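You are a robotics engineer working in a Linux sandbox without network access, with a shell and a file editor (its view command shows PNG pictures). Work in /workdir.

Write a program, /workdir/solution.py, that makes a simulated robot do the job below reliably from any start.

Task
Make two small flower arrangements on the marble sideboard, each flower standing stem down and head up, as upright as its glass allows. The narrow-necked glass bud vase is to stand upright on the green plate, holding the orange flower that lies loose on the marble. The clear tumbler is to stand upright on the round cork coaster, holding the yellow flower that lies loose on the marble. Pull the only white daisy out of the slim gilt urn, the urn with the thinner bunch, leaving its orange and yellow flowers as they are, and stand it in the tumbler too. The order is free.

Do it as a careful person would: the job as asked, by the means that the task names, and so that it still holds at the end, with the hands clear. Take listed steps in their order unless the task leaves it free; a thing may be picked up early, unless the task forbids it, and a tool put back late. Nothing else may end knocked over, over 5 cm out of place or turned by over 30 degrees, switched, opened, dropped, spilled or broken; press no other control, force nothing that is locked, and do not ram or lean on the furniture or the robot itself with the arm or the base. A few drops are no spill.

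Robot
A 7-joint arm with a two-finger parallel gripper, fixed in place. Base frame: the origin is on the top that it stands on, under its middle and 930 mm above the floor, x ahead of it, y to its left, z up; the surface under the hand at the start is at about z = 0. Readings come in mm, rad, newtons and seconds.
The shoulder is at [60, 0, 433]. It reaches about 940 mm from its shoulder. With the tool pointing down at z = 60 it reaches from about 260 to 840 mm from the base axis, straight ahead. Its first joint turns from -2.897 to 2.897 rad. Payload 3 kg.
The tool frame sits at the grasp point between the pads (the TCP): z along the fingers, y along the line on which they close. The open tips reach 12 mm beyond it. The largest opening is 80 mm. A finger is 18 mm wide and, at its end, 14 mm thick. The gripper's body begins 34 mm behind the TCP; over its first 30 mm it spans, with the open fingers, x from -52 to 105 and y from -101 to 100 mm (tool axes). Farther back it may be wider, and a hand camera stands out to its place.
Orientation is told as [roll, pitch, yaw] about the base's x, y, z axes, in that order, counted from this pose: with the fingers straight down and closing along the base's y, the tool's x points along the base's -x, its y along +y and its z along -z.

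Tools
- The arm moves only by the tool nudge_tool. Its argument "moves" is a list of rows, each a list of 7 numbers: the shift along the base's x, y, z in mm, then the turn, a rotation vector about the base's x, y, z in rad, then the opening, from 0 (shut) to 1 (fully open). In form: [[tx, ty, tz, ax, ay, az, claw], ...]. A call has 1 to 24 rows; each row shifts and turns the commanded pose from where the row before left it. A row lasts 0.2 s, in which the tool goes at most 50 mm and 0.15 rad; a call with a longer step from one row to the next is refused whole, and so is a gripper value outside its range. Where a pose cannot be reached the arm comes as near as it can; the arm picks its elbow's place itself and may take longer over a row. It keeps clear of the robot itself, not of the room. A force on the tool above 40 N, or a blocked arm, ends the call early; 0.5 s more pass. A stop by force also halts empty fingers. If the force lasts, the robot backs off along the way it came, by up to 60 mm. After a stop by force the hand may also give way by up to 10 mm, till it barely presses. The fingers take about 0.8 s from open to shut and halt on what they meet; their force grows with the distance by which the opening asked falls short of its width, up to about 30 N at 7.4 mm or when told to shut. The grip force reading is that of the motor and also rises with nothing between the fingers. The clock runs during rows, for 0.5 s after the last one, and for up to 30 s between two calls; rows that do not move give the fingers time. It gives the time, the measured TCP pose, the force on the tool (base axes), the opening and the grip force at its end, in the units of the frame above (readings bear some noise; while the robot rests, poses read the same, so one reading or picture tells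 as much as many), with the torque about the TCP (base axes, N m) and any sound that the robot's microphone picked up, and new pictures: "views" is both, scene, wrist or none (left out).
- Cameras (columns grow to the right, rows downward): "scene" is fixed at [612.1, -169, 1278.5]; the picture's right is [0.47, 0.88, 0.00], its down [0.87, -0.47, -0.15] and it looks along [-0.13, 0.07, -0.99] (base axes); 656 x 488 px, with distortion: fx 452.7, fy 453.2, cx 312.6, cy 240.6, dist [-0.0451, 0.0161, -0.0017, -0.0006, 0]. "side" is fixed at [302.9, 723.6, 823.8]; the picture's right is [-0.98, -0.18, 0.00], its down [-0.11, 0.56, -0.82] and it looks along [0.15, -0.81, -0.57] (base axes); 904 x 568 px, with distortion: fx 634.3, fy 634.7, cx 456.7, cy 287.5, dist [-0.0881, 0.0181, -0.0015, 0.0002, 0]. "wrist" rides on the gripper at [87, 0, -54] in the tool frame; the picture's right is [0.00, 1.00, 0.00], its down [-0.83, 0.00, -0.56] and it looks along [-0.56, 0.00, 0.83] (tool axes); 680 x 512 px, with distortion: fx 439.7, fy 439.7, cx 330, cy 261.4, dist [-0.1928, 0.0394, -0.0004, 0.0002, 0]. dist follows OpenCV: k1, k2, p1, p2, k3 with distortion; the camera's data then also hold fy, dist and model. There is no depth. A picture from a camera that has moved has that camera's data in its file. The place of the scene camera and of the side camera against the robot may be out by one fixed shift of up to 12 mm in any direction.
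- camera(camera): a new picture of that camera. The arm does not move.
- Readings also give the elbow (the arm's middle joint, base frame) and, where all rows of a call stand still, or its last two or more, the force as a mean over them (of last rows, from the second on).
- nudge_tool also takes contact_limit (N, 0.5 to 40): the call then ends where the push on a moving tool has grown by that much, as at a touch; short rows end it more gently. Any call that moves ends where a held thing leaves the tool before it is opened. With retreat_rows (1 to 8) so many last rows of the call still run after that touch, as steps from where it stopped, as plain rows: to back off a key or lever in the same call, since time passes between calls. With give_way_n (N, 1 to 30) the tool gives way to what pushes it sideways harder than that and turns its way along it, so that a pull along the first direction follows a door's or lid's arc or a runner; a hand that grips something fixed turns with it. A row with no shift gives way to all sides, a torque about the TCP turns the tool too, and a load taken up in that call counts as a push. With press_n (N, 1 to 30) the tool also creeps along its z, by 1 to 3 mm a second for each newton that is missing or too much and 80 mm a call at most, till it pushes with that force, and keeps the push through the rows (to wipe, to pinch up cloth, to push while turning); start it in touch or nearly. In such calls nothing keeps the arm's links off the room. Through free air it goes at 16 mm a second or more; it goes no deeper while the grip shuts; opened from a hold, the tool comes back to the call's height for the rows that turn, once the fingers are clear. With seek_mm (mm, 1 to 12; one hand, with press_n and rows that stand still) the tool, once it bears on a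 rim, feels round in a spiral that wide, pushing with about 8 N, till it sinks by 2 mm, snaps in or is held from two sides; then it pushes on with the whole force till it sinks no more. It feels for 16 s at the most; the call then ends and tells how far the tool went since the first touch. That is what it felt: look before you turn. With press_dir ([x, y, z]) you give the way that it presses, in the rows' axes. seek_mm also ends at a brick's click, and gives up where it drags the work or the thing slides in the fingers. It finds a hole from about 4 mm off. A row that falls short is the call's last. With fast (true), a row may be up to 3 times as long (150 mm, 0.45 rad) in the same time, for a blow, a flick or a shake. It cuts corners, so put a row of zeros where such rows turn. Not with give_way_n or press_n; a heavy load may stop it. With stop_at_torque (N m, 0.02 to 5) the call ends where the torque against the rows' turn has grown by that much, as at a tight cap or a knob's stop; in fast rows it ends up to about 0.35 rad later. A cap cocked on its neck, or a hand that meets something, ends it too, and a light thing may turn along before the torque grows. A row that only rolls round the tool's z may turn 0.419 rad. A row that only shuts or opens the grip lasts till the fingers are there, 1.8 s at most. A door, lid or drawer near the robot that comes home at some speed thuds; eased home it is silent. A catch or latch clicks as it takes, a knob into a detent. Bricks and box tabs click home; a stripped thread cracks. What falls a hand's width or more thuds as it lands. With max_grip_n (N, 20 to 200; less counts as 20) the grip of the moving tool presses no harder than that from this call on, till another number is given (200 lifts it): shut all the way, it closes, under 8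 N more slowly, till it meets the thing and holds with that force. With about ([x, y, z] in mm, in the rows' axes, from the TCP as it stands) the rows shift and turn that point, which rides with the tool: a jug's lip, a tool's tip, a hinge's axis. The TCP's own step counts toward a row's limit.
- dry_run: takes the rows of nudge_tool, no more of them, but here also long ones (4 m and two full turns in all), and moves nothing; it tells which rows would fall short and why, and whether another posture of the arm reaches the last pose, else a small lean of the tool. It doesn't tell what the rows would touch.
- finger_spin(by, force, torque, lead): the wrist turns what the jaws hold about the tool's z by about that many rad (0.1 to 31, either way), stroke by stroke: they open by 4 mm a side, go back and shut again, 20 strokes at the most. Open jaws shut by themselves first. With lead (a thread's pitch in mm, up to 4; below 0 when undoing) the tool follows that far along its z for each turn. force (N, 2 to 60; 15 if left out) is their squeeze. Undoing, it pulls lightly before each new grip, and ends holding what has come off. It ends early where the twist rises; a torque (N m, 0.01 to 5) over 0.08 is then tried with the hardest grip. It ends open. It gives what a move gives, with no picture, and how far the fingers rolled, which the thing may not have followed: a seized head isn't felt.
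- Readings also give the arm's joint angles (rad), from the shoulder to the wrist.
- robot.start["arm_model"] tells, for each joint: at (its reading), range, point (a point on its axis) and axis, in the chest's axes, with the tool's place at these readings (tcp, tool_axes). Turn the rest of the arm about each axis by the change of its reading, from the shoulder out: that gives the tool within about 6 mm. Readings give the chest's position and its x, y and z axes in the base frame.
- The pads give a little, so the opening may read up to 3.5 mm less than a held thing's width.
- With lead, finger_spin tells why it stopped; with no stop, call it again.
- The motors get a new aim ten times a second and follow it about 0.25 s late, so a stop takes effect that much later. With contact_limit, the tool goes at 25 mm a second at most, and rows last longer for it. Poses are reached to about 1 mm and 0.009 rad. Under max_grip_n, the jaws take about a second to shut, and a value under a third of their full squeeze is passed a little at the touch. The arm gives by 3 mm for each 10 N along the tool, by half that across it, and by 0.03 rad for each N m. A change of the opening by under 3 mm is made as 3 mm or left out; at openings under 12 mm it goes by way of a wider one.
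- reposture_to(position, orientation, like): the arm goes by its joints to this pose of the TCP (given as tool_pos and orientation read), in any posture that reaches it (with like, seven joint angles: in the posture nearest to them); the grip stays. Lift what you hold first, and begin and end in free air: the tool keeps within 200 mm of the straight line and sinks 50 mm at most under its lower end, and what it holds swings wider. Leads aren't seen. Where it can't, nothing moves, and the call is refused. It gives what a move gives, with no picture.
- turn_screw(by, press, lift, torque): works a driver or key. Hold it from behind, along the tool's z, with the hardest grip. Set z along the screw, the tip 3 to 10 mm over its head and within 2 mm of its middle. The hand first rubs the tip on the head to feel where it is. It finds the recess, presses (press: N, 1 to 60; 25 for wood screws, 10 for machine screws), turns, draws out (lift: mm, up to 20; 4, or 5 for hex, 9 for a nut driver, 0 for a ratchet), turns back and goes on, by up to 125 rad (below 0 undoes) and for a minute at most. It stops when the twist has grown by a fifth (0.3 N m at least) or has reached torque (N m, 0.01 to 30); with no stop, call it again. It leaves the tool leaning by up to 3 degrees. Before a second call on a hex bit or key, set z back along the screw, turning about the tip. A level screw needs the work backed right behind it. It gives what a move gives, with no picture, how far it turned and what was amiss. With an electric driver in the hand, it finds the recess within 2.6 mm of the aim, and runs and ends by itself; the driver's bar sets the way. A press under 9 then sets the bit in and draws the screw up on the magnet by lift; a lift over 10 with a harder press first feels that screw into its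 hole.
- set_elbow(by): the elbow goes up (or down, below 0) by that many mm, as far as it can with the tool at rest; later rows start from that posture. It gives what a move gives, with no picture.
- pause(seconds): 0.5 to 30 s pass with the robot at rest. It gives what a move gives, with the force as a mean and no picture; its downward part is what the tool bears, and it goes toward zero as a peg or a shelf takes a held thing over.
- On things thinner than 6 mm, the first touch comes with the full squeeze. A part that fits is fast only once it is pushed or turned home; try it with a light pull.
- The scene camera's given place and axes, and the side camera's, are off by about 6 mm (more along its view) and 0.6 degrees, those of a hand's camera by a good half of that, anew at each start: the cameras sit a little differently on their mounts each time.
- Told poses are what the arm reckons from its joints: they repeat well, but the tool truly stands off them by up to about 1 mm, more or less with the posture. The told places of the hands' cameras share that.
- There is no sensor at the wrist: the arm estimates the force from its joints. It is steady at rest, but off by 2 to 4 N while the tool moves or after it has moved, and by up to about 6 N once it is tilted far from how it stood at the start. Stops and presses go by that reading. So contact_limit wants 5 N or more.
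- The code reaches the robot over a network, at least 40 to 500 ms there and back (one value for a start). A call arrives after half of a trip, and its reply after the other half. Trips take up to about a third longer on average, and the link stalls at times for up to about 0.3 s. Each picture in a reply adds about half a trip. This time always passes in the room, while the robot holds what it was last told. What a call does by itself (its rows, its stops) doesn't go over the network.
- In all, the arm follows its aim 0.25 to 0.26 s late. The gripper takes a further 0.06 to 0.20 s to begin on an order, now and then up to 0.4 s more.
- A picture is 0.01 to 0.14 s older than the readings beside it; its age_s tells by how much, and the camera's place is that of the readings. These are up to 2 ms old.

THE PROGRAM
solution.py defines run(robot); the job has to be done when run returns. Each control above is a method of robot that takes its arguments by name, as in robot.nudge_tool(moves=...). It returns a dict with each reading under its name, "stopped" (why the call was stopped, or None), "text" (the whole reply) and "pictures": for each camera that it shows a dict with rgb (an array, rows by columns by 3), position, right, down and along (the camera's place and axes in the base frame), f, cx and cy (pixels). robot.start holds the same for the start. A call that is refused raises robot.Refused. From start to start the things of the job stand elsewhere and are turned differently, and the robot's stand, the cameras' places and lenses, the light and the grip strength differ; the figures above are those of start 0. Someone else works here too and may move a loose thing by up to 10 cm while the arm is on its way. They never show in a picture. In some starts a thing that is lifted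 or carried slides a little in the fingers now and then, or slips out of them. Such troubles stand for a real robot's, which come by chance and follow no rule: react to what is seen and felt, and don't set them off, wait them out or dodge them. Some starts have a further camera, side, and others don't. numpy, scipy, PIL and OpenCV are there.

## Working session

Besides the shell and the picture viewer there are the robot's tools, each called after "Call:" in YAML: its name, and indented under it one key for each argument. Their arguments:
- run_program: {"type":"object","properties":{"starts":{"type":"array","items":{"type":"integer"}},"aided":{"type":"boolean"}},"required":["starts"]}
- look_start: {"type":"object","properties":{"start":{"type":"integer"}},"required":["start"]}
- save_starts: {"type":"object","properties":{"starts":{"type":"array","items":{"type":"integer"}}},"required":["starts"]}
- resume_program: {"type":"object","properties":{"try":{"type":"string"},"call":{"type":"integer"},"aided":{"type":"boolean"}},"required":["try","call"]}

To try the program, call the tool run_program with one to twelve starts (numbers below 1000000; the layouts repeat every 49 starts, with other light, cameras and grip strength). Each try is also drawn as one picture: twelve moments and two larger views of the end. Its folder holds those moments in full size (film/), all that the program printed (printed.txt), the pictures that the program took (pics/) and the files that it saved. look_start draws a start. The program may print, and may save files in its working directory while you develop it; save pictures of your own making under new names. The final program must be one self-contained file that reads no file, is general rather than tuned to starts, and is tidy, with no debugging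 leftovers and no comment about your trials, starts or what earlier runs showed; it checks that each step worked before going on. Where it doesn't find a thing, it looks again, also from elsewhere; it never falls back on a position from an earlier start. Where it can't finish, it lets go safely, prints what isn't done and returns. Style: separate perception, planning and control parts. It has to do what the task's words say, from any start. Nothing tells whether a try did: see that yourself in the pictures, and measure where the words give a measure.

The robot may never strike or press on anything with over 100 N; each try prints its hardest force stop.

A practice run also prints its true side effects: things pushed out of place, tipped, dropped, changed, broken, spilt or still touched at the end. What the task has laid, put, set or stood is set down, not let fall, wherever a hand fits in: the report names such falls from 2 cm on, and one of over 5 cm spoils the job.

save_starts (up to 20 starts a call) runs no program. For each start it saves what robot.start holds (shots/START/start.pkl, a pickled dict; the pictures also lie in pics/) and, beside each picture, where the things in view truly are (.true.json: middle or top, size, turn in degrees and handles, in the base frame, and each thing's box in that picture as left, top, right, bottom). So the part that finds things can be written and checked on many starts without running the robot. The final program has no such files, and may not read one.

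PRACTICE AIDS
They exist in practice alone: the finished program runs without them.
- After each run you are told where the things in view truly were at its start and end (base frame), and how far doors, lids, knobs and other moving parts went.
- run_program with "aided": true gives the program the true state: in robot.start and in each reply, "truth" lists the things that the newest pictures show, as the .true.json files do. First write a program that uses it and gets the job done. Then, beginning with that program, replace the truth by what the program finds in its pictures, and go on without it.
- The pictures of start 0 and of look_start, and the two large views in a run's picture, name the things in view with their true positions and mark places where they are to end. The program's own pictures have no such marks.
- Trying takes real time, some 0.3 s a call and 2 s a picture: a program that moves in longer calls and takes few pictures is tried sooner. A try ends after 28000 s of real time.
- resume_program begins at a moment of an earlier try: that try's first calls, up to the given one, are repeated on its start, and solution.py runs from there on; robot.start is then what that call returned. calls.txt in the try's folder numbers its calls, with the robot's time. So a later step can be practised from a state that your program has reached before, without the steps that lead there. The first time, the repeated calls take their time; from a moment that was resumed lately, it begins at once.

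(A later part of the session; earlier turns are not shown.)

```bash
cd /workdir && cat src/50_job*
```

```text
# =============================================================================
# The job: going places and looking
# =============================================================================

# Tilts of the line of sight, each with its cost.
FROM_ABOVE = ((0.0, 0.0), (0.3, 0.2), (0.6, 1.0))
STEEPLY = ((0.3, 0.0), (0.55, 0.3), (0.8, 1.0))
ASLANT = ((0.8, 0.0), (0.6, 0.5), (1.0, 0.5))
SPARE_LOOKS = 2


def required(plan, what):
    if plan is None:
        raise Setback(f'no way was found to {what}')
    return plan


class Looker:
    """Takes the arm along free ways, and to where its camera sees what has to be measured."""

    def __init__(self, robot):
        self.arm, self.observer = Arm(robot), Observer()
        self.layout = self.observer.layout
        self.load = NO_LOAD     # balls that cover what is in the hand
        self.flower = None      # a flower in the hand, in the tool frame
        self.inspected = set()  # the glasses that were seen closely since the hand last took or left anything
        self.rough_marble = find_marble([self.view('scene')]) or Marble(heading(np.pi / 2), 0.0)

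    @property
    def marble(self):
        return self.layout.marble or self.rough_marble

    @property
    def hand(self):
        return Hand(max(self.arm.asked_opening, 5.0), self.load)

    @property
    def knows_room(self):
        return len(self.layout.urns) == 2

    @property
    def room(self):
        return room_of(self.layout) if self.knows_room else blind_room(self.marble)

    def begin(self, manoeuvre, what):
        """Takes the arm to the posture in which a manoeuvre begins."""
        goal = required(manoeuvre, what).joints
        over = self.layout.marble if self.layout.held else None
        self.arm.travel(required(find_way(self.arm.joints, goal, self.room, self.hand, over), what))
        return manoeuvre

    def view(self, camera='wrist'):
        view = View(self.arm.picture(camera), self.observer.mount if camera == 'wrist' else None)
        in_hand = self.flower.moved(self.arm.pose).outline() if self.flower else []
        return view.without(robot_outline(self.arm.joints, self.arm.opening) + in_hand)

    def look(self, target, distance, tilts, ignore=(), unlike=()):
        raised = SIGHT_PAST_BLOOM if self.layout.held else SIGHT_PAST_FINGERS
        options = look_options(self.layout, target, distance, self.hand, tilts, ignore, unlike, raised)
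        self.begin(cheapest(options, self.arm.joints), 'a place to look from')
        return self.view()

    def go_to_lookout(self, aside):
        pose = lookout_pose(bearing(self.marble.along) + aside)
        self.begin(cheapest([Manoeuvre([Leg(pose, self.room, self.hand)])], self.arm.joints), 'a lookout')

    def surveys(self):
        """Sets of pictures of the whole marble: from the lookouts, then from nearer and from other sides."""
        if not self.knows_room:
            pose = self.arm.pose
            self.arm.move([make_pose(pose[:3, :3], heading(bearing(pose[:3, 3])) * 330 + UP * 680)], 40.0)
        views = []
        for lookouts in ((-0.7, 0.0), (0.45, -0.35)):
            if not views or not self.knows_room:
                for aside in lookouts:
                    self.go_to_lookout(aside)
                    views += [self.view()] if views else [self.view(), self.view('scene')]
                yield views
        for tilts in (STEEPLY, ASLANT) if self.knows_room else ():
            marble = self.marble
            for ahead in (250.0, 500.0, 750.0):
                target, views = marble.along * ahead + marble.outward * (marble.front - 0.45 * MARBLE_DEPTH), []
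                for _ in range(2):
                    views.append(self.look(target + UP * 60, 480.0, tilts, unlike=views))
                yield views

    def search(self, _):
        """Looks for all that is missing."""
        for views in self.surveys():
            self.observer.survey(views)
            if not self.observer.missing:
                return
        raise Setback('not found: ' + ', '.join(thing.name for thing in self.observer.missing))

    def locate(self, thing, looks, rise=0.0, distance=250.0, tilts=STEEPLY):
        """Measures a round thing in so many close looks, with more from elsewhere if it doesn't show or has moved."""
        layout, views, good = self.layout, [], []
        while len(good) < looks:
            if len(views) >= looks + SPARE_LOOKS:
                self.observer.forget(thing, *layout.kinds_in(thing))
                raise Setback(f'the {thing.name} is not where it was')
            place, contents = layout.places[thing], layout.kinds_in(thing)
            views.append(self.look(place + UP * (thing.height + rise), distance, tilts, [thing, SWAY, *contents], views))
            if self.observer.spot(thing, views[-1], SHIFTED):
                shift = at_height(layout.places[thing] - place, 0)
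                good = (good if norm(shift) < CLOSE_BY else []) + views[-1:]
                layout.flowers.update({kind: layout.flowers[kind].moved(shifted(np.eye(4), shift)) for kind in contents})
        return good

    def study(self, kind, holder, views, looks):
        """Measures a flower in at least so many pictures, with more from elsewhere if it doesn't show."""
        views = list(views)
        while len(views) < looks or not self.observer.measure_flower(kind, views, holder):
            if len(views) >= looks + SPARE_LOOKS:
                self.observer.forget(kind, *[SLIM_URN] * (holder is SLIM_URN))
                raise Setback(f'the {kind.name} is not where it was')
            flower = self.layout.flowers[kind]
            if holder is SLIM_URN:
                views.append(self.look(flower.head, 230.0, ASLANT if views else STEEPLY, [kind, holder], views))
            elif holder:
                views.append(self.look(flower.at(150), 330.0, ASLANT, [kind, holder, SWAY], views))
            else:
                views.append(self.look(flower.at(125), 330.0, FROM_ABOVE, [kind], views))
        return views

    def inspect(self, glass):
        """Measures a glass, its support and the flowers in it from two sides."""
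        layout = self.layout
        kinds = [kind for kind in (DAISY, YELLOW, ORANGE) if kind in layout.kinds_in(glass)]
        views = self.locate(glass, 2, 150.0 - glass.height, 380.0, ASLANT) if kinds else self.locate(glass, 2)
        support = SUPPORT[glass]
        if layout.is_done(glass) and not any([self.observer.spot(support, view) for view in views]):
            self.locate(support, 1)
        try:
            for kind in kinds:
                self.study(kind, glass, views, 2)
        finally:
            if glass is TUMBLER:
                self.observer.forget(SWAY)
        self.inspected.add(glass)


# =============================================================================
# The job: taking and leaving things
# =============================================================================

LEAST_HEAD_MATCH = 0.07
TOUCH_RANGE = 7.0       # how much higher or lower than planned a thing may come to rest


class Handler(Looker):
    """Picks up and sets down glasses and flowers, and checks each stage."""

    def __init__(self, robot):
        super().__init__(robot)
        self.way_out = []       # poses that lead the hand out of where it is
        self.foot = self.origin = self.riders = None    # of a held glass: its foot in the tool frame, its last place, its flowers
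        self.tracker = None

    def take(self, thing, load):
        self.arm.set_opening(0.0)
        self.inspected.clear()
        if not self.arm.grips:
            raise Setback(f'the fingers missed the {thing.name}')
        self.layout.held, self.load = thing, load
        self.observer.forget(*self.layout.kinds_in(thing), thing)

    def let_go(self, opening):
        self.arm.set_opening(opening)
        self.layout.held, self.load, self.flower = None, NO_LOAD, None

    def back_out(self):
        """After a setback: opens the hand if nothing is in it, and leaves the way it came."""
        if self.arm.asked_opening == 0 and not (self.layout.held and self.arm.grips):
            self.let_go(APPROACH_OPENING.get(self.layout.held, STEM_OPENING))
        self.arm.glide(self.way_out, 8.0, BUMP_FORCE)
        self.way_out = []

    def pick_glass(self, glass):
        arm, layout, support = self.arm, self.layout, SUPPORT[glass]
        arm.set_opening(APPROACH_OPENING[glass])
        self.locate(support, 1, tilts=FROM_ABOVE, distance=330.0)
        if layout.kinds_in(glass):
            self.inspect(glass)
        else:
            self.locate(glass, 2 if glass is VASE else 1)
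        if layout.is_done(glass):
            return
        planned = layout.places[glass]
        plan = plan_glass_pick(layout, glass, layout.places[support] + UP * support.floor, arm.joints)
        poses = self.begin(plan, f'take the {glass.name}').poses
        self.way_out = poses[:1]
        for pose in poses[1:3]:
            if not self.observer.spot(glass, self.view(), SHIFTED) or level_gap(layout.places[glass], planned) > 12:
                raise Setback(f'the {glass.name} has moved')
            self.way_out.insert(0, arm.pose)
            arm.move([shifted(pose, layout.places[glass] - planned)], 6.0, BUMP_FORCE)
        self.origin, self.foot = layout.places[glass], to_local(arm.pose, layout.places[glass])
        self.riders = [layout.flowers[kind].in_frame(arm.pose) for kind in layout.kinds_in(glass)]
        self.take(glass, glass_load(layout, glass, arm.pose))
        self.way_out = []
        arm.move([shifted(arm.pose, UP * 20)], 8.0)

    def carry_glass(self, glass, goal):
        arm = self.arm
        carries = glass_carries(self.layout, glass, self.load, arm.pose, to_base(arm.pose, self.foot), goal)
        arm.move(required(cheapest(carries, arm.joints, stay=True), f'carry the {glass.name}').poses[1:-3], 20.0)
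        if not arm.grips:
            raise Setback(f'the {glass.name} has slipped')

    def lower_glass(self, glass):
        """Sets the held glass down where it is, and leaves it."""
        arm, layout = self.arm, self.layout
        foot = to_base(arm.pose, self.foot)
        place = at_height(foot, layout.surface(foot))
        if arm.touch(shifted(arm.pose, place - foot - UP * 2 * TOUCH_RANGE)) is None:
            raise Setback(f'the {glass.name} met nothing to stand on')
        self.let_go(APPROACH_OPENING[glass])
        layout.places[glass] = place
        layout.flowers.update({rider.kind: rider.moved(arm.pose) for rider in self.riders})
        far, near = glass_approach(glass, arm.pose)
        self.way_out = [far]
        arm.move([near, far], 10.0)
        self.way_out = []
        self.observer.spot(glass, self.view())

    def place_glass(self, glass):
        support = SUPPORT[glass]
        self.carry_glass(glass, self.layout.places[support] + UP * support.floor)
        view = self.view()
        if not self.observer.lies_still(support, view):
            if not self.observer.spot(support, view, SHIFTED):
                self.observer.forget(support)
            if not self.layout.knows(support) or level_gap(self.layout.places[support], to_base(self.arm.pose, self.foot)) > 6:
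                raise Setback(f'the {support.name} has moved')
        self.lower_glass(glass)

    def put_glass_back(self, glass):
        self.carry_glass(glass, self.origin)
        self.lower_glass(glass)

    def pick_flower(self, kind):
        arm, layout = self.arm, self.layout
        arm.set_opening(STEM_OPENING)
        holder = layout.holder_of(layout.flowers[kind])
        views = self.study(kind, holder, [], 1 if holder is None and kind is not DAISY else 2)
        if layout.is_done(kind):
            return
        planned = layout.flowers[kind]
        picks = urn_picks(layout, planned) if holder is SLIM_URN else stem_picks(layout, planned)
        poses = self.begin(cheapest(picks, arm.joints), f'take the {kind.name}').poses
        views.append(self.view())
        if not self.observer.shows_flower(planned, views[-1]) or not self.observer.measure_flower(kind, views, holder):
            raise Setback(f'the {kind.name} has moved')
        flower = layout.flowers[kind]
        poses = realigned(poses, planned, flower)
        self.way_out = poses[:1]
        arm.move(poses[:2], 5.0, BUMP_FORCE)
        self.take(kind, flower_load(flower.in_frame(arm.pose)))
        view = self.view()
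        self.flower = pinched(flower.in_frame(arm.pose))
        self.tracker = HeadTracker(view, arm.pose, self.flower)
        self.way_out = poses[2:]
        arm.move(poses[2:3], 6.0)
        self.way_out = poses[3:]
        arm.move(poses[3:], 15.0)
        self.way_out = []

    def follow_flower(self):
        """Measures anew how the held flower sits between the fingers."""
        flower, match = self.tracker.follow(self.view())
        if match < LEAST_HEAD_MATCH or not self.arm.grips:
            raise Setback(f'the {self.layout.held.name} has slipped')
        self.flower, self.load = flower, flower_load(flower)

    def steer(self, stance, stage, rise=0.0):
        """Takes the held flower to a stage of its insertion, and again if it slid on the way."""
        for _ in range(4):
            goal = shifted(insertion(self.layout, self.flower, stance).poses[stage], UP * rise)
            distance, angle = pose_gap(self.arm.pose, goal)
            if distance < 2.0 and angle < 0.015:
                return
            self.arm.move([goal], 5.0, BUMP_FORCE)
            self.follow_flower()

    def insert_flower(self, kind):
        arm, layout, glass = self.arm, self.layout, GLASS_FOR[kind]
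        self.follow_flower()
        self.locate(glass, 1, distance=340.0 if layout.kinds_in(glass) else 290.0)
        self.follow_flower()
        stance = self.begin(plan_insertion(layout, self.flower, arm.joints), f'the {glass.name}').note
        self.follow_flower()
        self.steer(stance, 0)
        self.way_out = [arm.pose]
        self.steer(stance, 1)
        self.way_out.insert(0, arm.pose)
        self.steer(stance, 2, 5.0)
        short = arm.touch(shifted(arm.pose, -UP * (5.0 + TOUCH_RANGE)))
        if short is None:
            raise Setback(f'the {kind.name} did not meet the floor of the {glass.name}')
        self.follow_flower()
        layout.flowers[kind] = self.flower.moved(arm.pose)
        self.let_go(STEM_OPENING)
        self.withdraw(glass)

    def withdraw(self, glass):
        """Takes the open hand away from a flower that it has stood in a glass."""
        arm, layout = self.arm, self.layout
        self.way_out = [shifted(arm.pose, -unit(at_height(arm.pose[:3, 2], 0)) * 55)]
        arm.move(self.way_out, 8.0)
        self.way_out = [shifted(arm.pose, UP * 130)]
        retreat = cheapest(retreats(layout, arm.pose), arm.joints, stay=True)
        if glass is TUMBLER:
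            layout.places[SWAY] = layout.places[glass]
        arm.set_opening(HEAD_OPENING)
        arm.move(retreat.poses[1:] if retreat else self.way_out, 15.0)
        self.way_out = []

    def lay_flower_down(self, kind):
        arm = self.arm
        poses = self.begin(cheapest(lay_downs(self.layout, self.flower), arm.joints), f'lay the {kind.name} down').poses
        self.way_out = poses[2:]
        arm.touch(shifted(poses[1], -UP * 3))
        self.layout.flowers[kind] = self.flower.moved(arm.pose)
        self.let_go(STEM_OPENING)
        self.back_out()

    def lower_flower(self, kind):
        """The last resort: lets go of a flower once it has met whatever is below it."""
        above = self.arm.pose
        self.arm.touch(make_pose(above[:3, :3], at_height(above[:3, 3], RESTING_HEAD)))
        self.let_go(STEM_OPENING)
        self.arm.glide([above], 10.0, BUMP_FORCE)


# =============================================================================
# The job: choosing the next step
# =============================================================================

MOST_STEPS = 60


class Job(Handler):
    """Does whatever the layout still lacks, step by step, till all is seen to be in place."""

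    def __init__(self, robot):
        super().__init__(robot)
        self.tries, self.tries_with_grip = Counter(), Counter()

    def wanted_steps(self):
        """The steps that would help now, the most pressing first: a method, its thing, and how often it may be tried."""
        layout, held, missing = self.layout, self.layout.held, self.observer.missing
        if held in SUPPORT:
            steps = [(self.place_glass, held, 3)] * layout.knows(SUPPORT[held])
            return steps + [(self.put_glass_back, held, 1), (self.lower_glass, held, 2)]
        if held:
            step = (self.insert_flower, held, 3) if layout.knows(GLASS_FOR[held]) else (self.search, frozenset(missing), 1)
            return [step, (self.lay_flower_down, held, 2), (self.lower_flower, held, 1)]
        steps = [(self.inspect, TUMBLER, 2)] * (layout.knows(SWAY) and layout.knows(TUMBLER))
        steps += [(self.search, frozenset(missing), 2)] * bool(missing)
        if not self.knows_room:
            return steps
        for glass, support in SUPPORT.items():
            if layout.knows(glass) and layout.knows(support) and not layout.is_done(glass):
                steps.append((self.pick_glass, glass, 5))
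        for kind, glass in GLASS_FOR.items():
            if layout.knows(kind) and layout.knows(glass) and not layout.is_done(kind):
                steps.append((self.pick_flower, kind, 5) if glass in self.inspected else (self.inspect, glass, 2))
        return steps + [(self.inspect, glass, 2) for glass in SUPPORT if layout.knows(glass) and glass not in self.inspected]

    def next_step(self):
        tries = self.tries + self.tries_with_grip
        return next(((method, thing) for method, thing, most in self.wanted_steps() if tries[method, thing] < most), None)

    def attempt(self, method, thing):
        """Runs a step. Looks that succeed aren't counted, and each new grip has its own tries."""
        tries = self.tries_with_grip if self.layout.held else self.tries
        tries[method, thing] += 1
        try:
            method(thing)
            if method in (self.inspect, self.search):
                del tries[method, thing]
        except Setback as setback:
            print(f'Setback: {setback}.')
            self.back_out()
        if not self.layout.held:
            self.tries_with_grip.clear()

    def run(self):
        for count in range(2 * MOST_STEPS):
            step = self.next_step()
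            if step is None or (count >= MOST_STEPS and not self.layout.held):
                break
            self.attempt(*step)
        self.let_go(FULL_OPENING)
        self.attempt(self.go_to_lookout, 0.0)
        undone = [f'the {thing.name} does not stand upright {"on" if thing in SUPPORT else "in"} the {goal.name}'
                  for thing, goal in {**SUPPORT, **GLASS_FOR}.items() if not self.layout.is_done(thing)]
        print('Not done: ' + '; '.join(undone) + '.' if undone else 'Both arrangements are made.')


def run(robot):
    Job(robot).run()
```

```bash
cd /workdir && cat src/15_things.py src/32_room.py
```

```text
# =============================================================================
# The things and their sizes
# =============================================================================

@dataclass(frozen=True)
class Round:
    """A round thing, known in pictures by the circle of its upper edge."""
    name: str
    radius: float
    height: float
    floor: float    # height of the face that it carries things on
    rings: tuple    # its outline, as rings: inner, outer, low, high, rounding


@dataclass(frozen=True)
class Urn:
    name: str
    looks: tuple    # where petals are, and are not: inner, outer, height, weight
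    rings: tuple


@dataclass(frozen=True)
class Kind:
    """A kind of flower. Lengths run along the stem from its tip."""
    name: str
    length: float   # to the middle of the head
    knee: float     # to the bend in the stem
    bend: float
    hold: float     # to where the fingers take it

    def points(self, distance):
        """Points of the stem, in the flower's frame."""
        upper = np.maximum(np.asarray(distance, float) - self.knee, 0)
        return np.stack([upper * np.sin(self.bend), 0 * upper, distance - upper * (1 - np.cos(self.bend))], axis=-1)

    def ring(self, distance, radius, count):
        """Points round the upper stem, in the flower's frame."""
        return self.points(distance) + circle_points(np.zeros(3), radius, count) @ turn([0, 1, 0], self.bend).T


VASE = Round('bud vase', 11.0, 149.7, 12.0, ((0, 15, 0, 68, 20), (0, 0, 60, 138, 14)))
TUMBLER = Round('tumbler', 38.8, 91.2, 12.0, ((0, 38, 0, 90, 3),))
PLATE = Round('green plate', 99.2, 19.5, 6.0, ((0, 96, 0, 4, 3), (75, 97, 0, 17, 3)))
COASTER = Round('cork coaster', 50.3, 3.0, 6.0, ((0, 48, 0, 4, 2),))
SWAY = Round('room that a flower may fall into', 0.0, 0.0, 0.0, ((0, 150, 130, 240, 45),))
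SUPPORT = {VASE: PLATE, TUMBLER: COASTER}
OFF_CENTRE = {PLATE: 16.0, COASTER: 10.0}   # how far from its middle a glass may stand
TUMBLER_TAPER, RIM_WIDTH = 0.06, 4.5

SLIM_URN = Urn('slim urn', ((100, 128, 360, 1.0), (72, 92, 235, 0.8), (142, 165, 350, -0.8), (0, 55, 250, -1.0)),
               ((0, 72, 0, 100, 5), (0, 70, 120, 240, 30), (0, 108, 290, 300, 36), (116, 116, 330, 366, 31)))
FULL_URN = Urn('full urn', ((120, 155, 340, 1.0), (0, 45, 5, 0.7), (190, 220, 340, -0.9), (75, 105, 0, -0.4)),
               ((0, 72, 0, 100, 5), (0, 80, 130, 240, 35), (0, 0, 330, 330, 182)))
HOLDER_FLOOR, HOLDER_TOP, BUNCH_TOP = 184.0, 236.0, 397.0
HOLDER_PLAY = 0.016     # the lean of a stem in its hole of the urn's holder

ORANGE = Kind('orange flower', 222.0, 120.0, 0.0, 172.0)
YELLOW = Kind('yellow flower', 222.0, 120.0, 0.0, 172.0)
DAISY = Kind('white daisy', 262.0, 120.0, 0.218, 208.0)
GLASS_FOR = {YELLOW: TUMBLER, DAISY: TUMBLER, ORANGE: VASE}
MOST_LEAN = 0.3         # of a flower that counts as upright
STEM_RADIUS, HEAD_RADIUS = 2.5, 33.0
LEAF_DEPTH = 30.0       # the leaves begin this far below the middle of a head
DISC_RISE, DISC_RADIUS = 4.0, 8.5       # the daisy's yellow disc, above the middle of its head
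RESTING_HEAD = 22.5     # the middle of a lying flower's head above the marble
MARBLE_DEPTH, WORK_LENGTH = 692.0, 1000.0
MIRROR_FRAME = 62.0     # how far the mirror's frame stands out from the wall
SCONCE_AT = (-690.0, 110.0)     # along the wall from the slim urn, and out from the wall
SCONCE_RING = (0, 290, 590, 1100, 20)


@dataclass
class Flower:
    """A flower's frame has its origin at the tip, z up the stem and x the way that the stem bends."""
    kind: Kind
    frame: np.ndarray

    @classmethod
    def pointing(cls, kind, tip, axis, bend_way):
        return cls(kind, make_pose(tool_axes(axis, np.cross(axis, bend_way)), tip))

    @property
    def tip(self):
        return self.frame[:3, 3]

    @property
    def axis(self):
        return self.frame[:3, 2]

    @property
    def upper_axis(self):
        return self.axis * np.cos(self.kind.bend) + self.frame[:3, 0] * np.sin(self.kind.bend)

    @property
    def head(self):
        return self.at(self.kind.length)

    def at(self, distance):
        return to_base(self.frame, self.kind.points(distance))

    def moved(self, pose):
        return Flower(self.kind, pose @ self.frame)

    def in_frame(self, pose):
        return self.moved(np.linalg.inv(pose))

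    def outline(self):
        """Convex bodies that cover the head and the stem."""
        kind = self.kind
        head = [kind.ring(kind.length + rise, radius, 16) for rise, radius in ((10, 20), (2, 36), (-LEAF_DEPTH, 18))]
        stem = [kind.ring(distance, 3 * STEM_RADIUS, 6) for distance in (0, kind.knee, kind.hold)]
        return [to_base(self.frame, np.vstack(rings)) for rings in (head, stem)]


@dataclass
class Marble:
    """The sideboard's top: a strip between the wall and the front edge."""
    outward: np.ndarray
    front: float

    @property
    def back(self):
        return self.front - MARBLE_DEPTH

    @property
    def along(self):
        """The way along the wall that lies ahead of the robot."""
        across = np.cross(UP, self.outward)
        return across * np.sign(across[0])

    def holds(self, points, margin=0.0):
        depth = np.asarray(points) @ self.outward
        return (depth > self.back + margin) & (depth < self.front - margin)


@dataclass
class Layout:
    """Where things are believed to be. A place is the middle of a thing's foot."""
    marble: Marble = None
    urns: dict = field(default_factory=dict)
    places: dict = field(default_factory=dict)
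    flowers: dict = field(default_factory=dict)
    held: object = None     # the glass, or the kind of flower, that is in the hand

    def surface(self, points):
        """The height of the marble, the coaster or the plate under some points."""
        heights = np.zeros(np.shape(points)[:-1])
        for support in SUPPORT.values():
            if support in self.places:
                out = np.linalg.norm((points - self.places[support])[..., :2], axis=-1) / support.radius
                heights = np.where(out < 1, np.interp(out, [0.65, 1], [support.floor, support.height]), heights)
        return heights

    def floor_of(self, holder):
        """The middle and the radius of the floor on which stems stand in a glass or urn."""
        if holder is SLIM_URN:
            return self.urns[holder] + UP * HOLDER_FLOOR, 45.0
        return self.places[holder] + UP * holder.floor, 31.0 if holder is TUMBLER else 24.0

    def holder_of(self, flower):
        """The glass or urn that a flower stands in, if any."""
        if flower.axis[2] > 0.5:
            for glass in SUPPORT:
                if glass in self.places and level_gap(flower.tip, self.places[glass]) < 36 and flower.tip[2] < 50:
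                    return glass
            if flower.tip[2] > HOLDER_FLOOR - 10 and level_gap(flower.tip, self.urns[SLIM_URN]) < 60:
                return SLIM_URN
        return None

    def kinds_in(self, glass):
        return [kind for kind, flower in self.flowers.items() if self.holder_of(flower) is glass]

    def knows(self, thing):
        return thing in self.urns or thing in self.places or thing in self.flowers

    def is_done(self, thing):
        """Whether a glass stands on its support, or a flower upright in its glass."""
        if thing in SUPPORT:
            support = SUPPORT[thing]
            return (self.knows(thing) and self.knows(support)
                    and level_gap(self.places[thing], self.places[support]) < OFF_CENTRE[support])
        return thing in self.kinds_in(GLASS_FOR[thing]) and angle_between(self.flowers[thing].axis, UP) < MOST_LEAN


# =============================================================================
# Planning: clearance
# =============================================================================

# Balls that cover the arm: link, centre in the link's frame, radius.
ARM_BALLS = np.array([
    (0, 0, -65, 0, 66), (1, 0, 0, 65, 66), (1, 0, -60, 30, 66), (1, 0, -130, 0, 64), (1, 0, -190, 0, 62),
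    (2, 0, 0, -80, 62), (2, 35, 25, -40, 62), (2, 82, 55, 0, 64),
    (3, 0, 0, 55, 64), (3, -40, 45, 25, 62), (3, -82, 100, 0, 62),
    (4, 0, 0, -235, 62), (4, 0, 30, -190, 56), (4, 0, 65, -145, 44), (4, 0, 85, -100, 38), (4, 0, 88, -55, 40),
    (4, 0, 80, 0, 58), (4, 0, 35, 0, 54),
    (5, 0, 0, 5, 54), (5, 45, 12, 0, 54), (5, 88, 38, 0, 52), (5, 88, -15, 0, 50)], float)
ARM_LINKS = ARM_BALLS[:, 0].astype(int)
TRUNK_BALLS, LIMB_BALLS, WRIST_BALLS = slice(0, 5), slice(0, 16), slice(13, None)

# Balls that cover the gripper's body and its camera, in the tool frame.
PALM_BALLS = np.array(
    [(0, y, -52, 21) for y in np.linspace(-84, 84, 7)] + [(0, y, -84, 28) for y in np.linspace(-78, 78, 5)]
    + [(-36, 0, -60, 27), (92, 0, -65, 22), (56, 0, -82, 13), (0, 0, -135, 48), (0, -62, -128, 32), (0, 75, -112, 22)])
FULL_OPENING = 80.0
PAD_MIDDLE = 3.0    # the middle of the pads lies this far beyond the TCP
NO_LOAD = np.zeros((0, 4))

# The robot's own stand, foot and camera pole.
STAND_MIDDLE, STAND_HALF = np.array([-22.0, 42.0, 0.0]), np.array([175.0, 175.0, 102.0])
POLE_AT, POLE_RADIUS = np.array([-150.0, 170.0]), 30.0
FOOT_BALLS = np.array([(25, 0, 150, 115), (60, 0, 240, 70), (60, 0, 310, 68), (60, 0, 380, 66)], float)
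CEILING = 1120.0


class Hand:
    """The gripper at some opening, with what it holds, as balls in the tool frame."""

    def __init__(self, opening=FULL_OPENING, load=NO_LOAD, near_top=False):
        half = opening / 2
        fingers = [(0, side * (half + 7), 3, 11.5) for side in (1, -1)]
        fingers += [(0, side * (half + 15), -18, 15) for side in (1, -1)]
        self.balls = np.vstack([PALM_BALLS, fingers, load])
        self.top_slack = np.zeros(len(self.balls))
        self.top_slack[len(PALM_BALLS):] = 25.0 if near_top else 0.0


class Room:
    """What the arm must keep off: rings about upright axes, rods, the marble and the wall."""

    def __init__(self, rings=(), rods=(), wall=None):
        self.rings = np.array(rings, np.float32).reshape(-1, 7)   # x, y, inner, outer, low, high, rounding
        self.rods = np.array(rods, np.float32).reshape(-1, 7)     # one end, other end, radius
        self.wall = wall                                          # normal into the room, offset

    def distance(self, points):
        """From points to the nearest thing that stands on the marble or behind it."""
        points = np.asarray(points, np.float32)
        x, y, z = (points[..., k, None] for k in range(3))
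        nearest = CEILING - points[..., 2]
        if self.wall is not None:
            nearest = np.minimum(nearest, points @ self.wall[0] - self.wall[1])
        if len(self.rings):
            cx, cy, inner, outer, low, high, rounding = self.rings.T
            out = np.sqrt((x - cx) ** 2 + (y - cy) ** 2)
            side = np.maximum(np.where(inner > 0, inner, -outer) - out, out - outer)
            over = np.maximum(low - z, z - high)
            gap = np.sqrt(np.maximum(side, 0) ** 2 + np.maximum(over, 0) ** 2) + np.minimum(np.maximum(side, over), 0)
            nearest = np.minimum(nearest, (gap - rounding).min(axis=-1))
        if len(self.rods):
            ax, ay, az, bx, by, bz, radius = self.rods.T
            x, y, z, bx, by, bz = x - ax, y - ay, z - az, bx - ax, by - ay, bz - az
            part = np.clip((x * bx + y * by + z * bz) / (bx * bx + by * by + bz * bz + 1e-6), 0, 1)
            gap = np.sqrt((x - part * bx) ** 2 + (y - part * by) ** 2 + (z - part * bz) ** 2)
            nearest = np.minimum(nearest, (gap - radius).min(axis=-1))
        return nearest


def stand_distance(points):
    beyond = np.abs(points - STAND_MIDDLE) - STAND_HALF
    box = np.linalg.norm(np.maximum(beyond, 0), axis=-1) + np.minimum(beyond.max(-1), 0)
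    return np.minimum(box, np.linalg.norm(points[..., :2] - POLE_AT, axis=-1) - POLE_RADIUS)


def ball_gap(centres, radii, other_centres, other_radii):
    """The least gap between two sets of balls, for each of n postures."""
    squared = ((centres ** 2).sum(-1)[:, :, None] + (other_centres ** 2).sum(-1)[:, None, :]
               - 2 * centres @ other_centres.transpose(0, 2, 1))
    return (np.sqrt(np.maximum(squared, 0)) - radii[:, None] - other_radii).min(axis=(1, 2))


def hand_clearance(centres, room, hand):
    free = np.minimum(np.minimum(room.distance(centres), stand_distance(centres)), centres[..., 2] + hand.top_slack)
    return (free - hand.balls[:, 3]).min(axis=-1)


def ball_centres(joints, hand):
    """Where the balls of the arm and those of the hand are, for each posture."""
    axes, origins = link_frames(joints)
    arm = origins[:, ARM_LINKS] + np.einsum('nkij,kj->nki', axes[:, ARM_LINKS], ARM_BALLS[:, 1:4])
    return arm, origins[:, 6:7] + hand.balls[:, :3] @ axes[:, 6].transpose(0, 2, 1)


def clearance(joints, room, hand):
    """The free space in mm round the arm and round the hand, for each posture."""
    arm, tool = ball_centres(joints, hand)
    radii, foot = ARM_BALLS[:, 4], FOOT_BALLS[None, :, :3]
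    arm_free = (np.minimum(np.minimum(room.distance(arm), stand_distance(arm)), arm[..., 2]) - radii).min(axis=1)
    arm_free = np.minimum.reduce([
        arm_free, ball_gap(arm[:, WRIST_BALLS], radii[WRIST_BALLS], arm[:, TRUNK_BALLS], radii[TRUNK_BALLS]),
        ball_gap(arm[:, WRIST_BALLS], radii[WRIST_BALLS], foot, FOOT_BALLS[:, 3])])
    hand_free = np.minimum.reduce([
        hand_clearance(tool, room, hand), ball_gap(tool, hand.balls[:, 3], foot, FOOT_BALLS[:, 3]),
        ball_gap(tool, hand.balls[:, 3], arm[:, LIMB_BALLS], radii[LIMB_BALLS] - 12)])
    return arm_free, hand_free


def robot_outline(joints, opening):
    """Convex bodies that cover what a camera may see of the robot."""
    fingers = [(0, side * (opening / 2 + out), z, radius) for side in (1, -1)
               for out, z, radius in ((6, 5, 12), (7, -5, 13), (14, -16, 15), (22, -27, 16))]
    hand = Hand(opening)
    hand.balls = np.vstack([PALM_BALLS, fingers])
    arm, tool = ball_centres(joints, hand)
    balls = np.vstack([np.column_stack([arm[0], ARM_BALLS[:, 4] + 8]), np.column_stack([tool[0], hand.balls[:, 3]]), FOOT_BALLS])
    stand = STAND_MIDDLE + (STAND_HALF + 8) * [(x, y, z) for x in np.linspace(-1, 1, 5) for y in np.linspace(-1, 1, 5) for z in (0, 1)]
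    return [ball_points(ball[:3], ball[3]) for ball in balls] + [stand]


def urn_outlines(layout):
    return [np.vstack([ball_points(centre, rounding) for z in (low, high) for centre in circle_points(place + UP * z, outer, 16)])
            for urn, place in layout.urns.items() for _, outer, low, high, rounding in urn.rings]


def room_of(layout, without=()):
    """The obstacles of a layout, but for the named things."""
    rings, rods = [], []
    for thing, place in [*layout.urns.items(), *layout.places.items()]:
        if thing not in without:
            rings += [(place[0], place[1], inner, outer, low + place[2], high + place[2], rounding)
                      for inner, outer, low, high, rounding in thing.rings]
    for kind, flower in layout.flowers.items():
        if kind not in without:
            knee = flower.at(kind.knee)
            rods += [(*flower.tip, *knee, STEM_RADIUS), (*knee, *flower.head, STEM_RADIUS),
                     (*flower.head, *flower.head, HEAD_RADIUS - 5)]
    marble = layout.marble
    sconce = (marble.along * (layout.urns[SLIM_URN] @ marble.along + SCONCE_AT[0])
              + marble.outward * (marble.back + SCONCE_AT[1]))
    return Room(rings + [(*sconce[:2], *SCONCE_RING)], rods, (marble.outward, marble.back + MIRROR_FRAME))


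def blind_room(marble):
    """What is kept clear of till the urns are found: all but a narrow space high round the robot."""
    sconce = -420 * marble.along - 375 * marble.outward
    rings = [(0, 0, 260, 1500, 0, 450, 20), (0, 0, 490, 1500, 0, 1500, 20), (*sconce[:2], *SCONCE_RING)]
    return Room(rings, wall=(marble.outward, min(marble.back + MIRROR_FRAME + 20, -400)))


def glass_load(layout, glass, pose):
    """Balls, in the frame of a tool pose, that cover a glass and the heads of the flowers in it."""
    foot = layout.places[glass]
    if glass is VASE:
        balls = [(foot + UP * z, r) for z, r in ((55, 36), (100, 18))]
        balls += [(p, 14) for p in circle_points(foot + UP * 13, 22, 6)]
    else:
        balls = [(p, 19) for z in (18, 72) for p in circle_points(foot + UP * z, 23, 7)]
    heads = [(layout.flowers[kind].head, HEAD_RADIUS - 8) for kind in layout.kinds_in(glass)]
    return np.array([(*to_local(pose, centre), radius) for centre, radius in heads + balls])


def flower_load(held, beyond=0.0):
    """Balls that cover a flower given in the tool frame, from some distance along its stem on."""
    stem = held.at(np.arange(beyond + 3, held.kind.hold - 10, 14.0))
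    return np.vstack([np.column_stack([stem, np.full(len(stem), 3.0)]), [*held.head, HEAD_RADIUS - 8]])
```

```bash
cd /workdir && cat src/34_search.py src/40_control.py
```

```text
# =============================================================================
# Planning: choosing a posture and a way to it
# =============================================================================

@dataclass
class Leg:
    """A straight move of the tool to a pose."""
    pose: np.ndarray
    room: Room
    hand: Hand


@dataclass
class Manoeuvre:
    """Straight moves that begin at the first leg's pose; cost tells how unwelcome it is."""
    legs: list
    cost: float = 0.0
    note: object = None
    joints: np.ndarray = None       # the posture to begin in, once chosen
    last_joints: np.ndarray = None

    @property
    def poses(self):
        return [leg.pose for leg in self.legs]


LEAST_ARM_GAP, LEAST_HAND_GAP, LEAST_JOINT_MARGIN, LEAST_BEND = 12.0, 3.0, 0.08, 0.68
GOOD_ENOUGH = 0.2
JOINT_WEIGHT = np.array([1.0, 1.0, 0.8, 0.8, 0.5, 0.5, 0.3])


def tightness(gap, wanted, least):
    """A cost that grows as a gap falls below the wanted one, and is infinite below the least."""
    return np.where(gap < least, np.inf, (np.maximum(wanted - gap, 0) / (wanted - least)) ** 2)


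def hand_cost(gap):
    return 4 * tightness(gap, 30.0, LEAST_HAND_GAP)


def stretch_cost(bend):
    return 3 * tightness(bend, 1.1, LEAST_BEND)


def posture_cost(track, room, hand):
    """The worst costs along a track (steps, n, 7): of the arm, the hand, the joints' ends and the stretch."""
    arm_gap, hand_gap = (gap.reshape(track.shape[:2]).min(0) for gap in clearance(track.reshape(-1, 7), room, hand))
    return np.array([4 * tightness(arm_gap, 55.0, LEAST_ARM_GAP), hand_cost(hand_gap),
                     3 * tightness(joint_margin(track).min(0), 0.4, LEAST_JOINT_MARGIN),
                     stretch_cost(track[..., 3].min(0))])


def rehearse(legs, joints, budget):
    """The cost of the legs from each of some postures, and the postures at their end.

    A posture is given up as soon as it costs more than its budget.
    """
    worst = posture_cost(joints[None], legs[0].room, legs[0].hand)
    last = joints.copy()
    for before, leg in zip(legs, legs[1:]):
        alive = np.flatnonzero(worst.sum(0) < budget)
        if not len(alive):
            break
        track, miss = follow(last[alive], poses_between(before.pose, leg.pose, 25.0, 0.15))
        worst[:, alive] = np.maximum(worst[:, alive], posture_cost(track, leg.room, leg.hand))
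        worst[0, alive[miss > 1.5]] = np.inf
        last[alive] = track[-1]
    return np.where(worst.sum(0) < budget, worst.sum(0), np.inf), last


def least_cost(manoeuvre):
    """A lower bound on a manoeuvre's cost, from the poses of the hand alone."""
    cost = manoeuvre.cost + float(stretch_cost(min(greatest_bend(pose) for pose in manoeuvre.poses)))
    if not np.isfinite(cost):
        return cost
    gap = min(hand_clearance(to_base(leg.pose, leg.hand.balls[:, :3]), leg.room, leg.hand) for leg in manoeuvre.legs)
    return cost + float(hand_cost(gap))


def ranked(manoeuvres, now, count=1, stay=False):
    """The cheapest manoeuvres that the arm can do, each with its posture; with stay, from the posture now.

    The search ends when no manoeuvre that is left can be markedly cheaper.
    """
    queue = [(m.cost, False, k) for k, m in enumerate(manoeuvres)]
    heapq.heapify(queue)
    best = []
    while queue:
        bound, bounded, k = heapq.heappop(queue)
        limit = best[count - 1].cost if len(best) >= count else np.inf
        if not bound < limit - GOOD_ENOUGH:
            break
        option = manoeuvres[k]
        if not bounded:
            heapq.heappush(queue, (least_cost(option), True, k))
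            continue
        joints = now[None] if stay else postures(option.legs[0].pose)
        if not len(joints):
            continue
        cost = option.cost + 0.25 * np.linalg.norm((joints - now) * JOINT_WEIGHT, axis=1)
        cost += 0 if stay else 0.1 * joints[:, 2] ** 2
        effort, last = rehearse(option.legs, joints, limit - cost)
        pick = int(np.argmin(cost + effort))
        if np.isfinite(effort[pick]):
            best.append(Manoeuvre(option.legs, (cost + effort)[pick], option.note, joints[pick], last[pick]))
            best.sort(key=lambda m: m.cost)
    return best[:count]


def cheapest(manoeuvres, now, stay=False):
    return next(iter(ranked(manoeuvres, now, 1, stay)), None)


def best_with_sequel(options, sequel_of, fair_cost=1.0):
    """Of some ranked manoeuvres, the one that costs least together with what has to follow it."""
    best, least = None, np.inf
    for option in options:
        if option.cost + fair_cost >= least:
            break
        sequel = sequel_of(option)
        if sequel is not None and option.cost + sequel.cost < least:
            best, least = option, option.cost + sequel.cost
    return best


class Transit:
    """Finds a free way between two postures, as a list of postures joined by straight joint motions.

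    The way keeps three gaps: to the room, to the marble's top, and to its front edge from within.
    """

    EASE = np.array([30.0, 150.0, 100.0])   # near its ends a way may be as tight as they are

    def __init__(self, start, goal, room, hand, marble, wanted):
        self.ends, self.room, self.hand, self.marble = np.array([start, goal]), room, hand, marble
        self.wanted, self.end_gaps = np.array(wanted), self.gaps(self.ends)
        self.random = np.random.default_rng(1)

    def gaps(self, joints):
        arm_gap, hand_gap = clearance(joints, self.room, self.hand)
        tool = ball_centres(joints, self.hand)[1]
        height = (tool[..., 2] - self.hand.balls[:, 3]).min(axis=1)
        within = self.marble.front - tool[:, -1] @ self.marble.outward if self.marble else np.full(len(joints), 1e3)
        return np.column_stack([np.minimum(arm_gap - 10, hand_gap), height, within])

    def free(self, joints):
        away = np.linalg.norm((joints[:, None] - self.ends) * JOINT_WEIGHT, axis=2)[..., None]
        needed = np.minimum(self.wanted, (self.end_gaps - 1.5 + self.EASE * away).min(axis=1))
        return (self.gaps(joints) >= needed).all(axis=1)

    def reach(self, a, b):
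        """How far the straight way from a to b is free: the posture there, and whether it is b."""
        count = int(np.linalg.norm((b - a) * JOINT_WEIGHT) / 0.03) + 2
        steps = np.linspace(a, b, count)
        blocked = np.flatnonzero(~self.free(steps))
        return (b, True) if not len(blocked) else (steps[max(blocked[0] - 2, 0)], False)

    def grow(self, tree, target):
        nodes, parents = tree
        near = int(np.argmin((((np.array(nodes) - target) * JOINT_WEIGHT) ** 2).sum(1)))
        node, arrived = self.reach(nodes[near], target)
        if arrived or norm(node - nodes[near]) > 0.04:
            nodes.append(node)
            parents.append(near)
            return node, arrived
        return None, False

    def sample(self, tree):
        if self.random.random() < 0.5:
            around = tree[0][self.random.integers(len(tree[0]))]
        else:
            around = self.ends[0] + self.random.random() * (self.ends[1] - self.ends[0])
        spread = self.random.choice([0.15, 0.3, 0.6])
        return np.clip(around + self.random.normal(size=7) * spread / JOINT_WEIGHT, JOINT_LOW + 0.15, JOINT_HIGH - 0.15)

    def shorten(self, path):
        for _ in range(60):
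            if len(path) == 2:
                break
            i, j = sorted(self.random.choice(len(path) - 1, 2, replace=False))
            a = path[i] + self.random.random() * (path[i + 1] - path[i])
            b = path[j] + self.random.random() * (path[j + 1] - path[j])
            if self.reach(a, b)[1]:
                path = path[:i + 1] + [a, b] + path[j + 1:]
        short, i = [path[0]], 0
        while i < len(path) - 1:
            i = next((j for j in range(len(path) - 1, i + 1, -1) if self.reach(path[i], path[j])[1]), i + 1)
            short.append(path[i])
        return short

    def find(self, tries):
        if self.reach(*self.ends)[1]:
            return list(self.ends)
        trees = [([end], [-1]) for end in self.ends]
        for k in range(tries):
            node, _ = self.grow(trees[k % 2], self.sample(trees[k % 2]))
            if node is not None and self.grow(trees[1 - k % 2], node)[1]:
                halves = []
                for nodes, parents in trees:
                    half, index = [], len(nodes) - 1
                    while index >= 0:
                        half.append(nodes[index])
                        index = parents[index]
                    halves.append(half)
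                return self.shorten(halves[0][::-1] + halves[1][1:])
        return None


def find_way(start, goal, room, hand, marble=None):
    """A way with as wide a berth as can be had; given the marble, it keeps the hand above it if it can."""
    for wanted, tries in (((35, 175, 40), 400), ((20, 100, 20), 600), ((20, 0, -np.inf), 600), ((8, 0, -np.inf), 1500)):
        way = Transit(start, goal, room, hand, marble, wanted).find(tries)
        if way is not None:
            return way
    return None


def short_hops(way):
    """Splits a way into hops in which the tool stays near a straight line."""
    hops = []
    for a, b in zip(way, way[1:]):
        count = int(np.ceil(max(np.abs((b - a) * JOINT_WEIGHT).max() / 0.6, 1e-6)))
        hops += list(np.linspace(a, b, count + 1)[1:])
    return hops


# =============================================================================
# Control: the robot's calls
# =============================================================================

TOUCH_FORCE, BUMP_FORCE = 6.0, 9.0
EMPTY_OPENING = 0.5


class Setback(Exception):
    """A step did not go as planned."""


class Arm:
    """Moves the tool and keeps the newest readings."""

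    def __init__(self, robot):
        self.robot = robot
        self.reading = robot.start
        self.asked_opening = FULL_OPENING

    @property
    def pose(self):
        axes = Rotation.from_euler('xyz', self.reading['orientation']).as_matrix() @ TOOL_DOWN
        return make_pose(axes, self.reading['tool_pos'])

    @property
    def joints(self):
        return np.array(self.reading['joint angles'], float)

    @property
    def opening(self):
        return float(self.reading['opening'])

    @property
    def grips(self):
        return self.asked_opening == 0 and self.opening > EMPTY_OPENING

    def send(self, steps, views='none', **limits):
        """Runs steps (shift and turn) as rows, and tells why they stopped early, if they did."""
        rows = [[float(v) for v in step] + [self.asked_opening / FULL_OPENING] for step in steps]
        for first in range(0, len(rows), 24):
            self.reading = self.robot.nudge_tool(moves=rows[first:first + 24], views=views, **limits)
            if self.reading['stopped']:
                return self.reading['stopped']
        return None

    def glide(self, poses, step=25.0, contact=None):
        """Moves straight from pose to pose; with contact, a push of so many newtons ends the move."""
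        steps, before = [], self.pose
        for goal in poses:
            for pose in poses_between(before, goal, step, min(step / 250, 0.14)):
                steps.append([*(pose[:3, 3] - before[:3, 3]), *rotvec(pose[:3, :3] @ before[:3, :3].T)])
                before = pose
        return self.send(steps, **({} if contact is None else {'contact_limit': contact}))

    def move(self, poses, step=25.0, contact=None):
        """Like glide, where nothing should end the move early."""
        stop = self.glide(poses, step, contact)
        if stop:
            raise Setback(f'a move ended early ({stop})')

    def touch(self, pose):
        """Moves towards a pose till something is met, and tells how far short of it that was."""
        stop = self.glide([pose], 2.5, TOUCH_FORCE)
        return norm(pose[:3, 3] - self.pose[:3, 3]) if stop else None

    def set_opening(self, opening):
        if opening != self.asked_opening:
            self.asked_opening = opening
            self.send(np.zeros((3, 6)))

    def hop(self, joints):
        pose = tool_pose(joints)
        angles = Rotation.from_matrix(pose[:3, :3] @ TOOL_DOWN).as_euler('xyz')
        try:
            self.reading = self.robot.reposture_to(position=pose[:3, 3].tolist(), orientation=angles.tolist(),
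                                                   like=joints.tolist())
        except self.robot.Refused:
            return self.glide([tool_pose(q) for q in np.linspace(self.joints, joints, 7)[1:]], 40.0)
        return self.reading['stopped']

    def travel(self, way):
        """Follows a way by the joints; if something stops the arm, it goes back to where it last was free."""
        for joints in short_hops(way):
            before = self.joints
            if stop := self.hop(joints):
                self.hop(before)
                raise Setback(f'a move ended early ({stop})')

    def picture(self, camera):
        self.send(np.zeros((1, 6)), views=camera)
        return self.reading['pictures'][camera]
```

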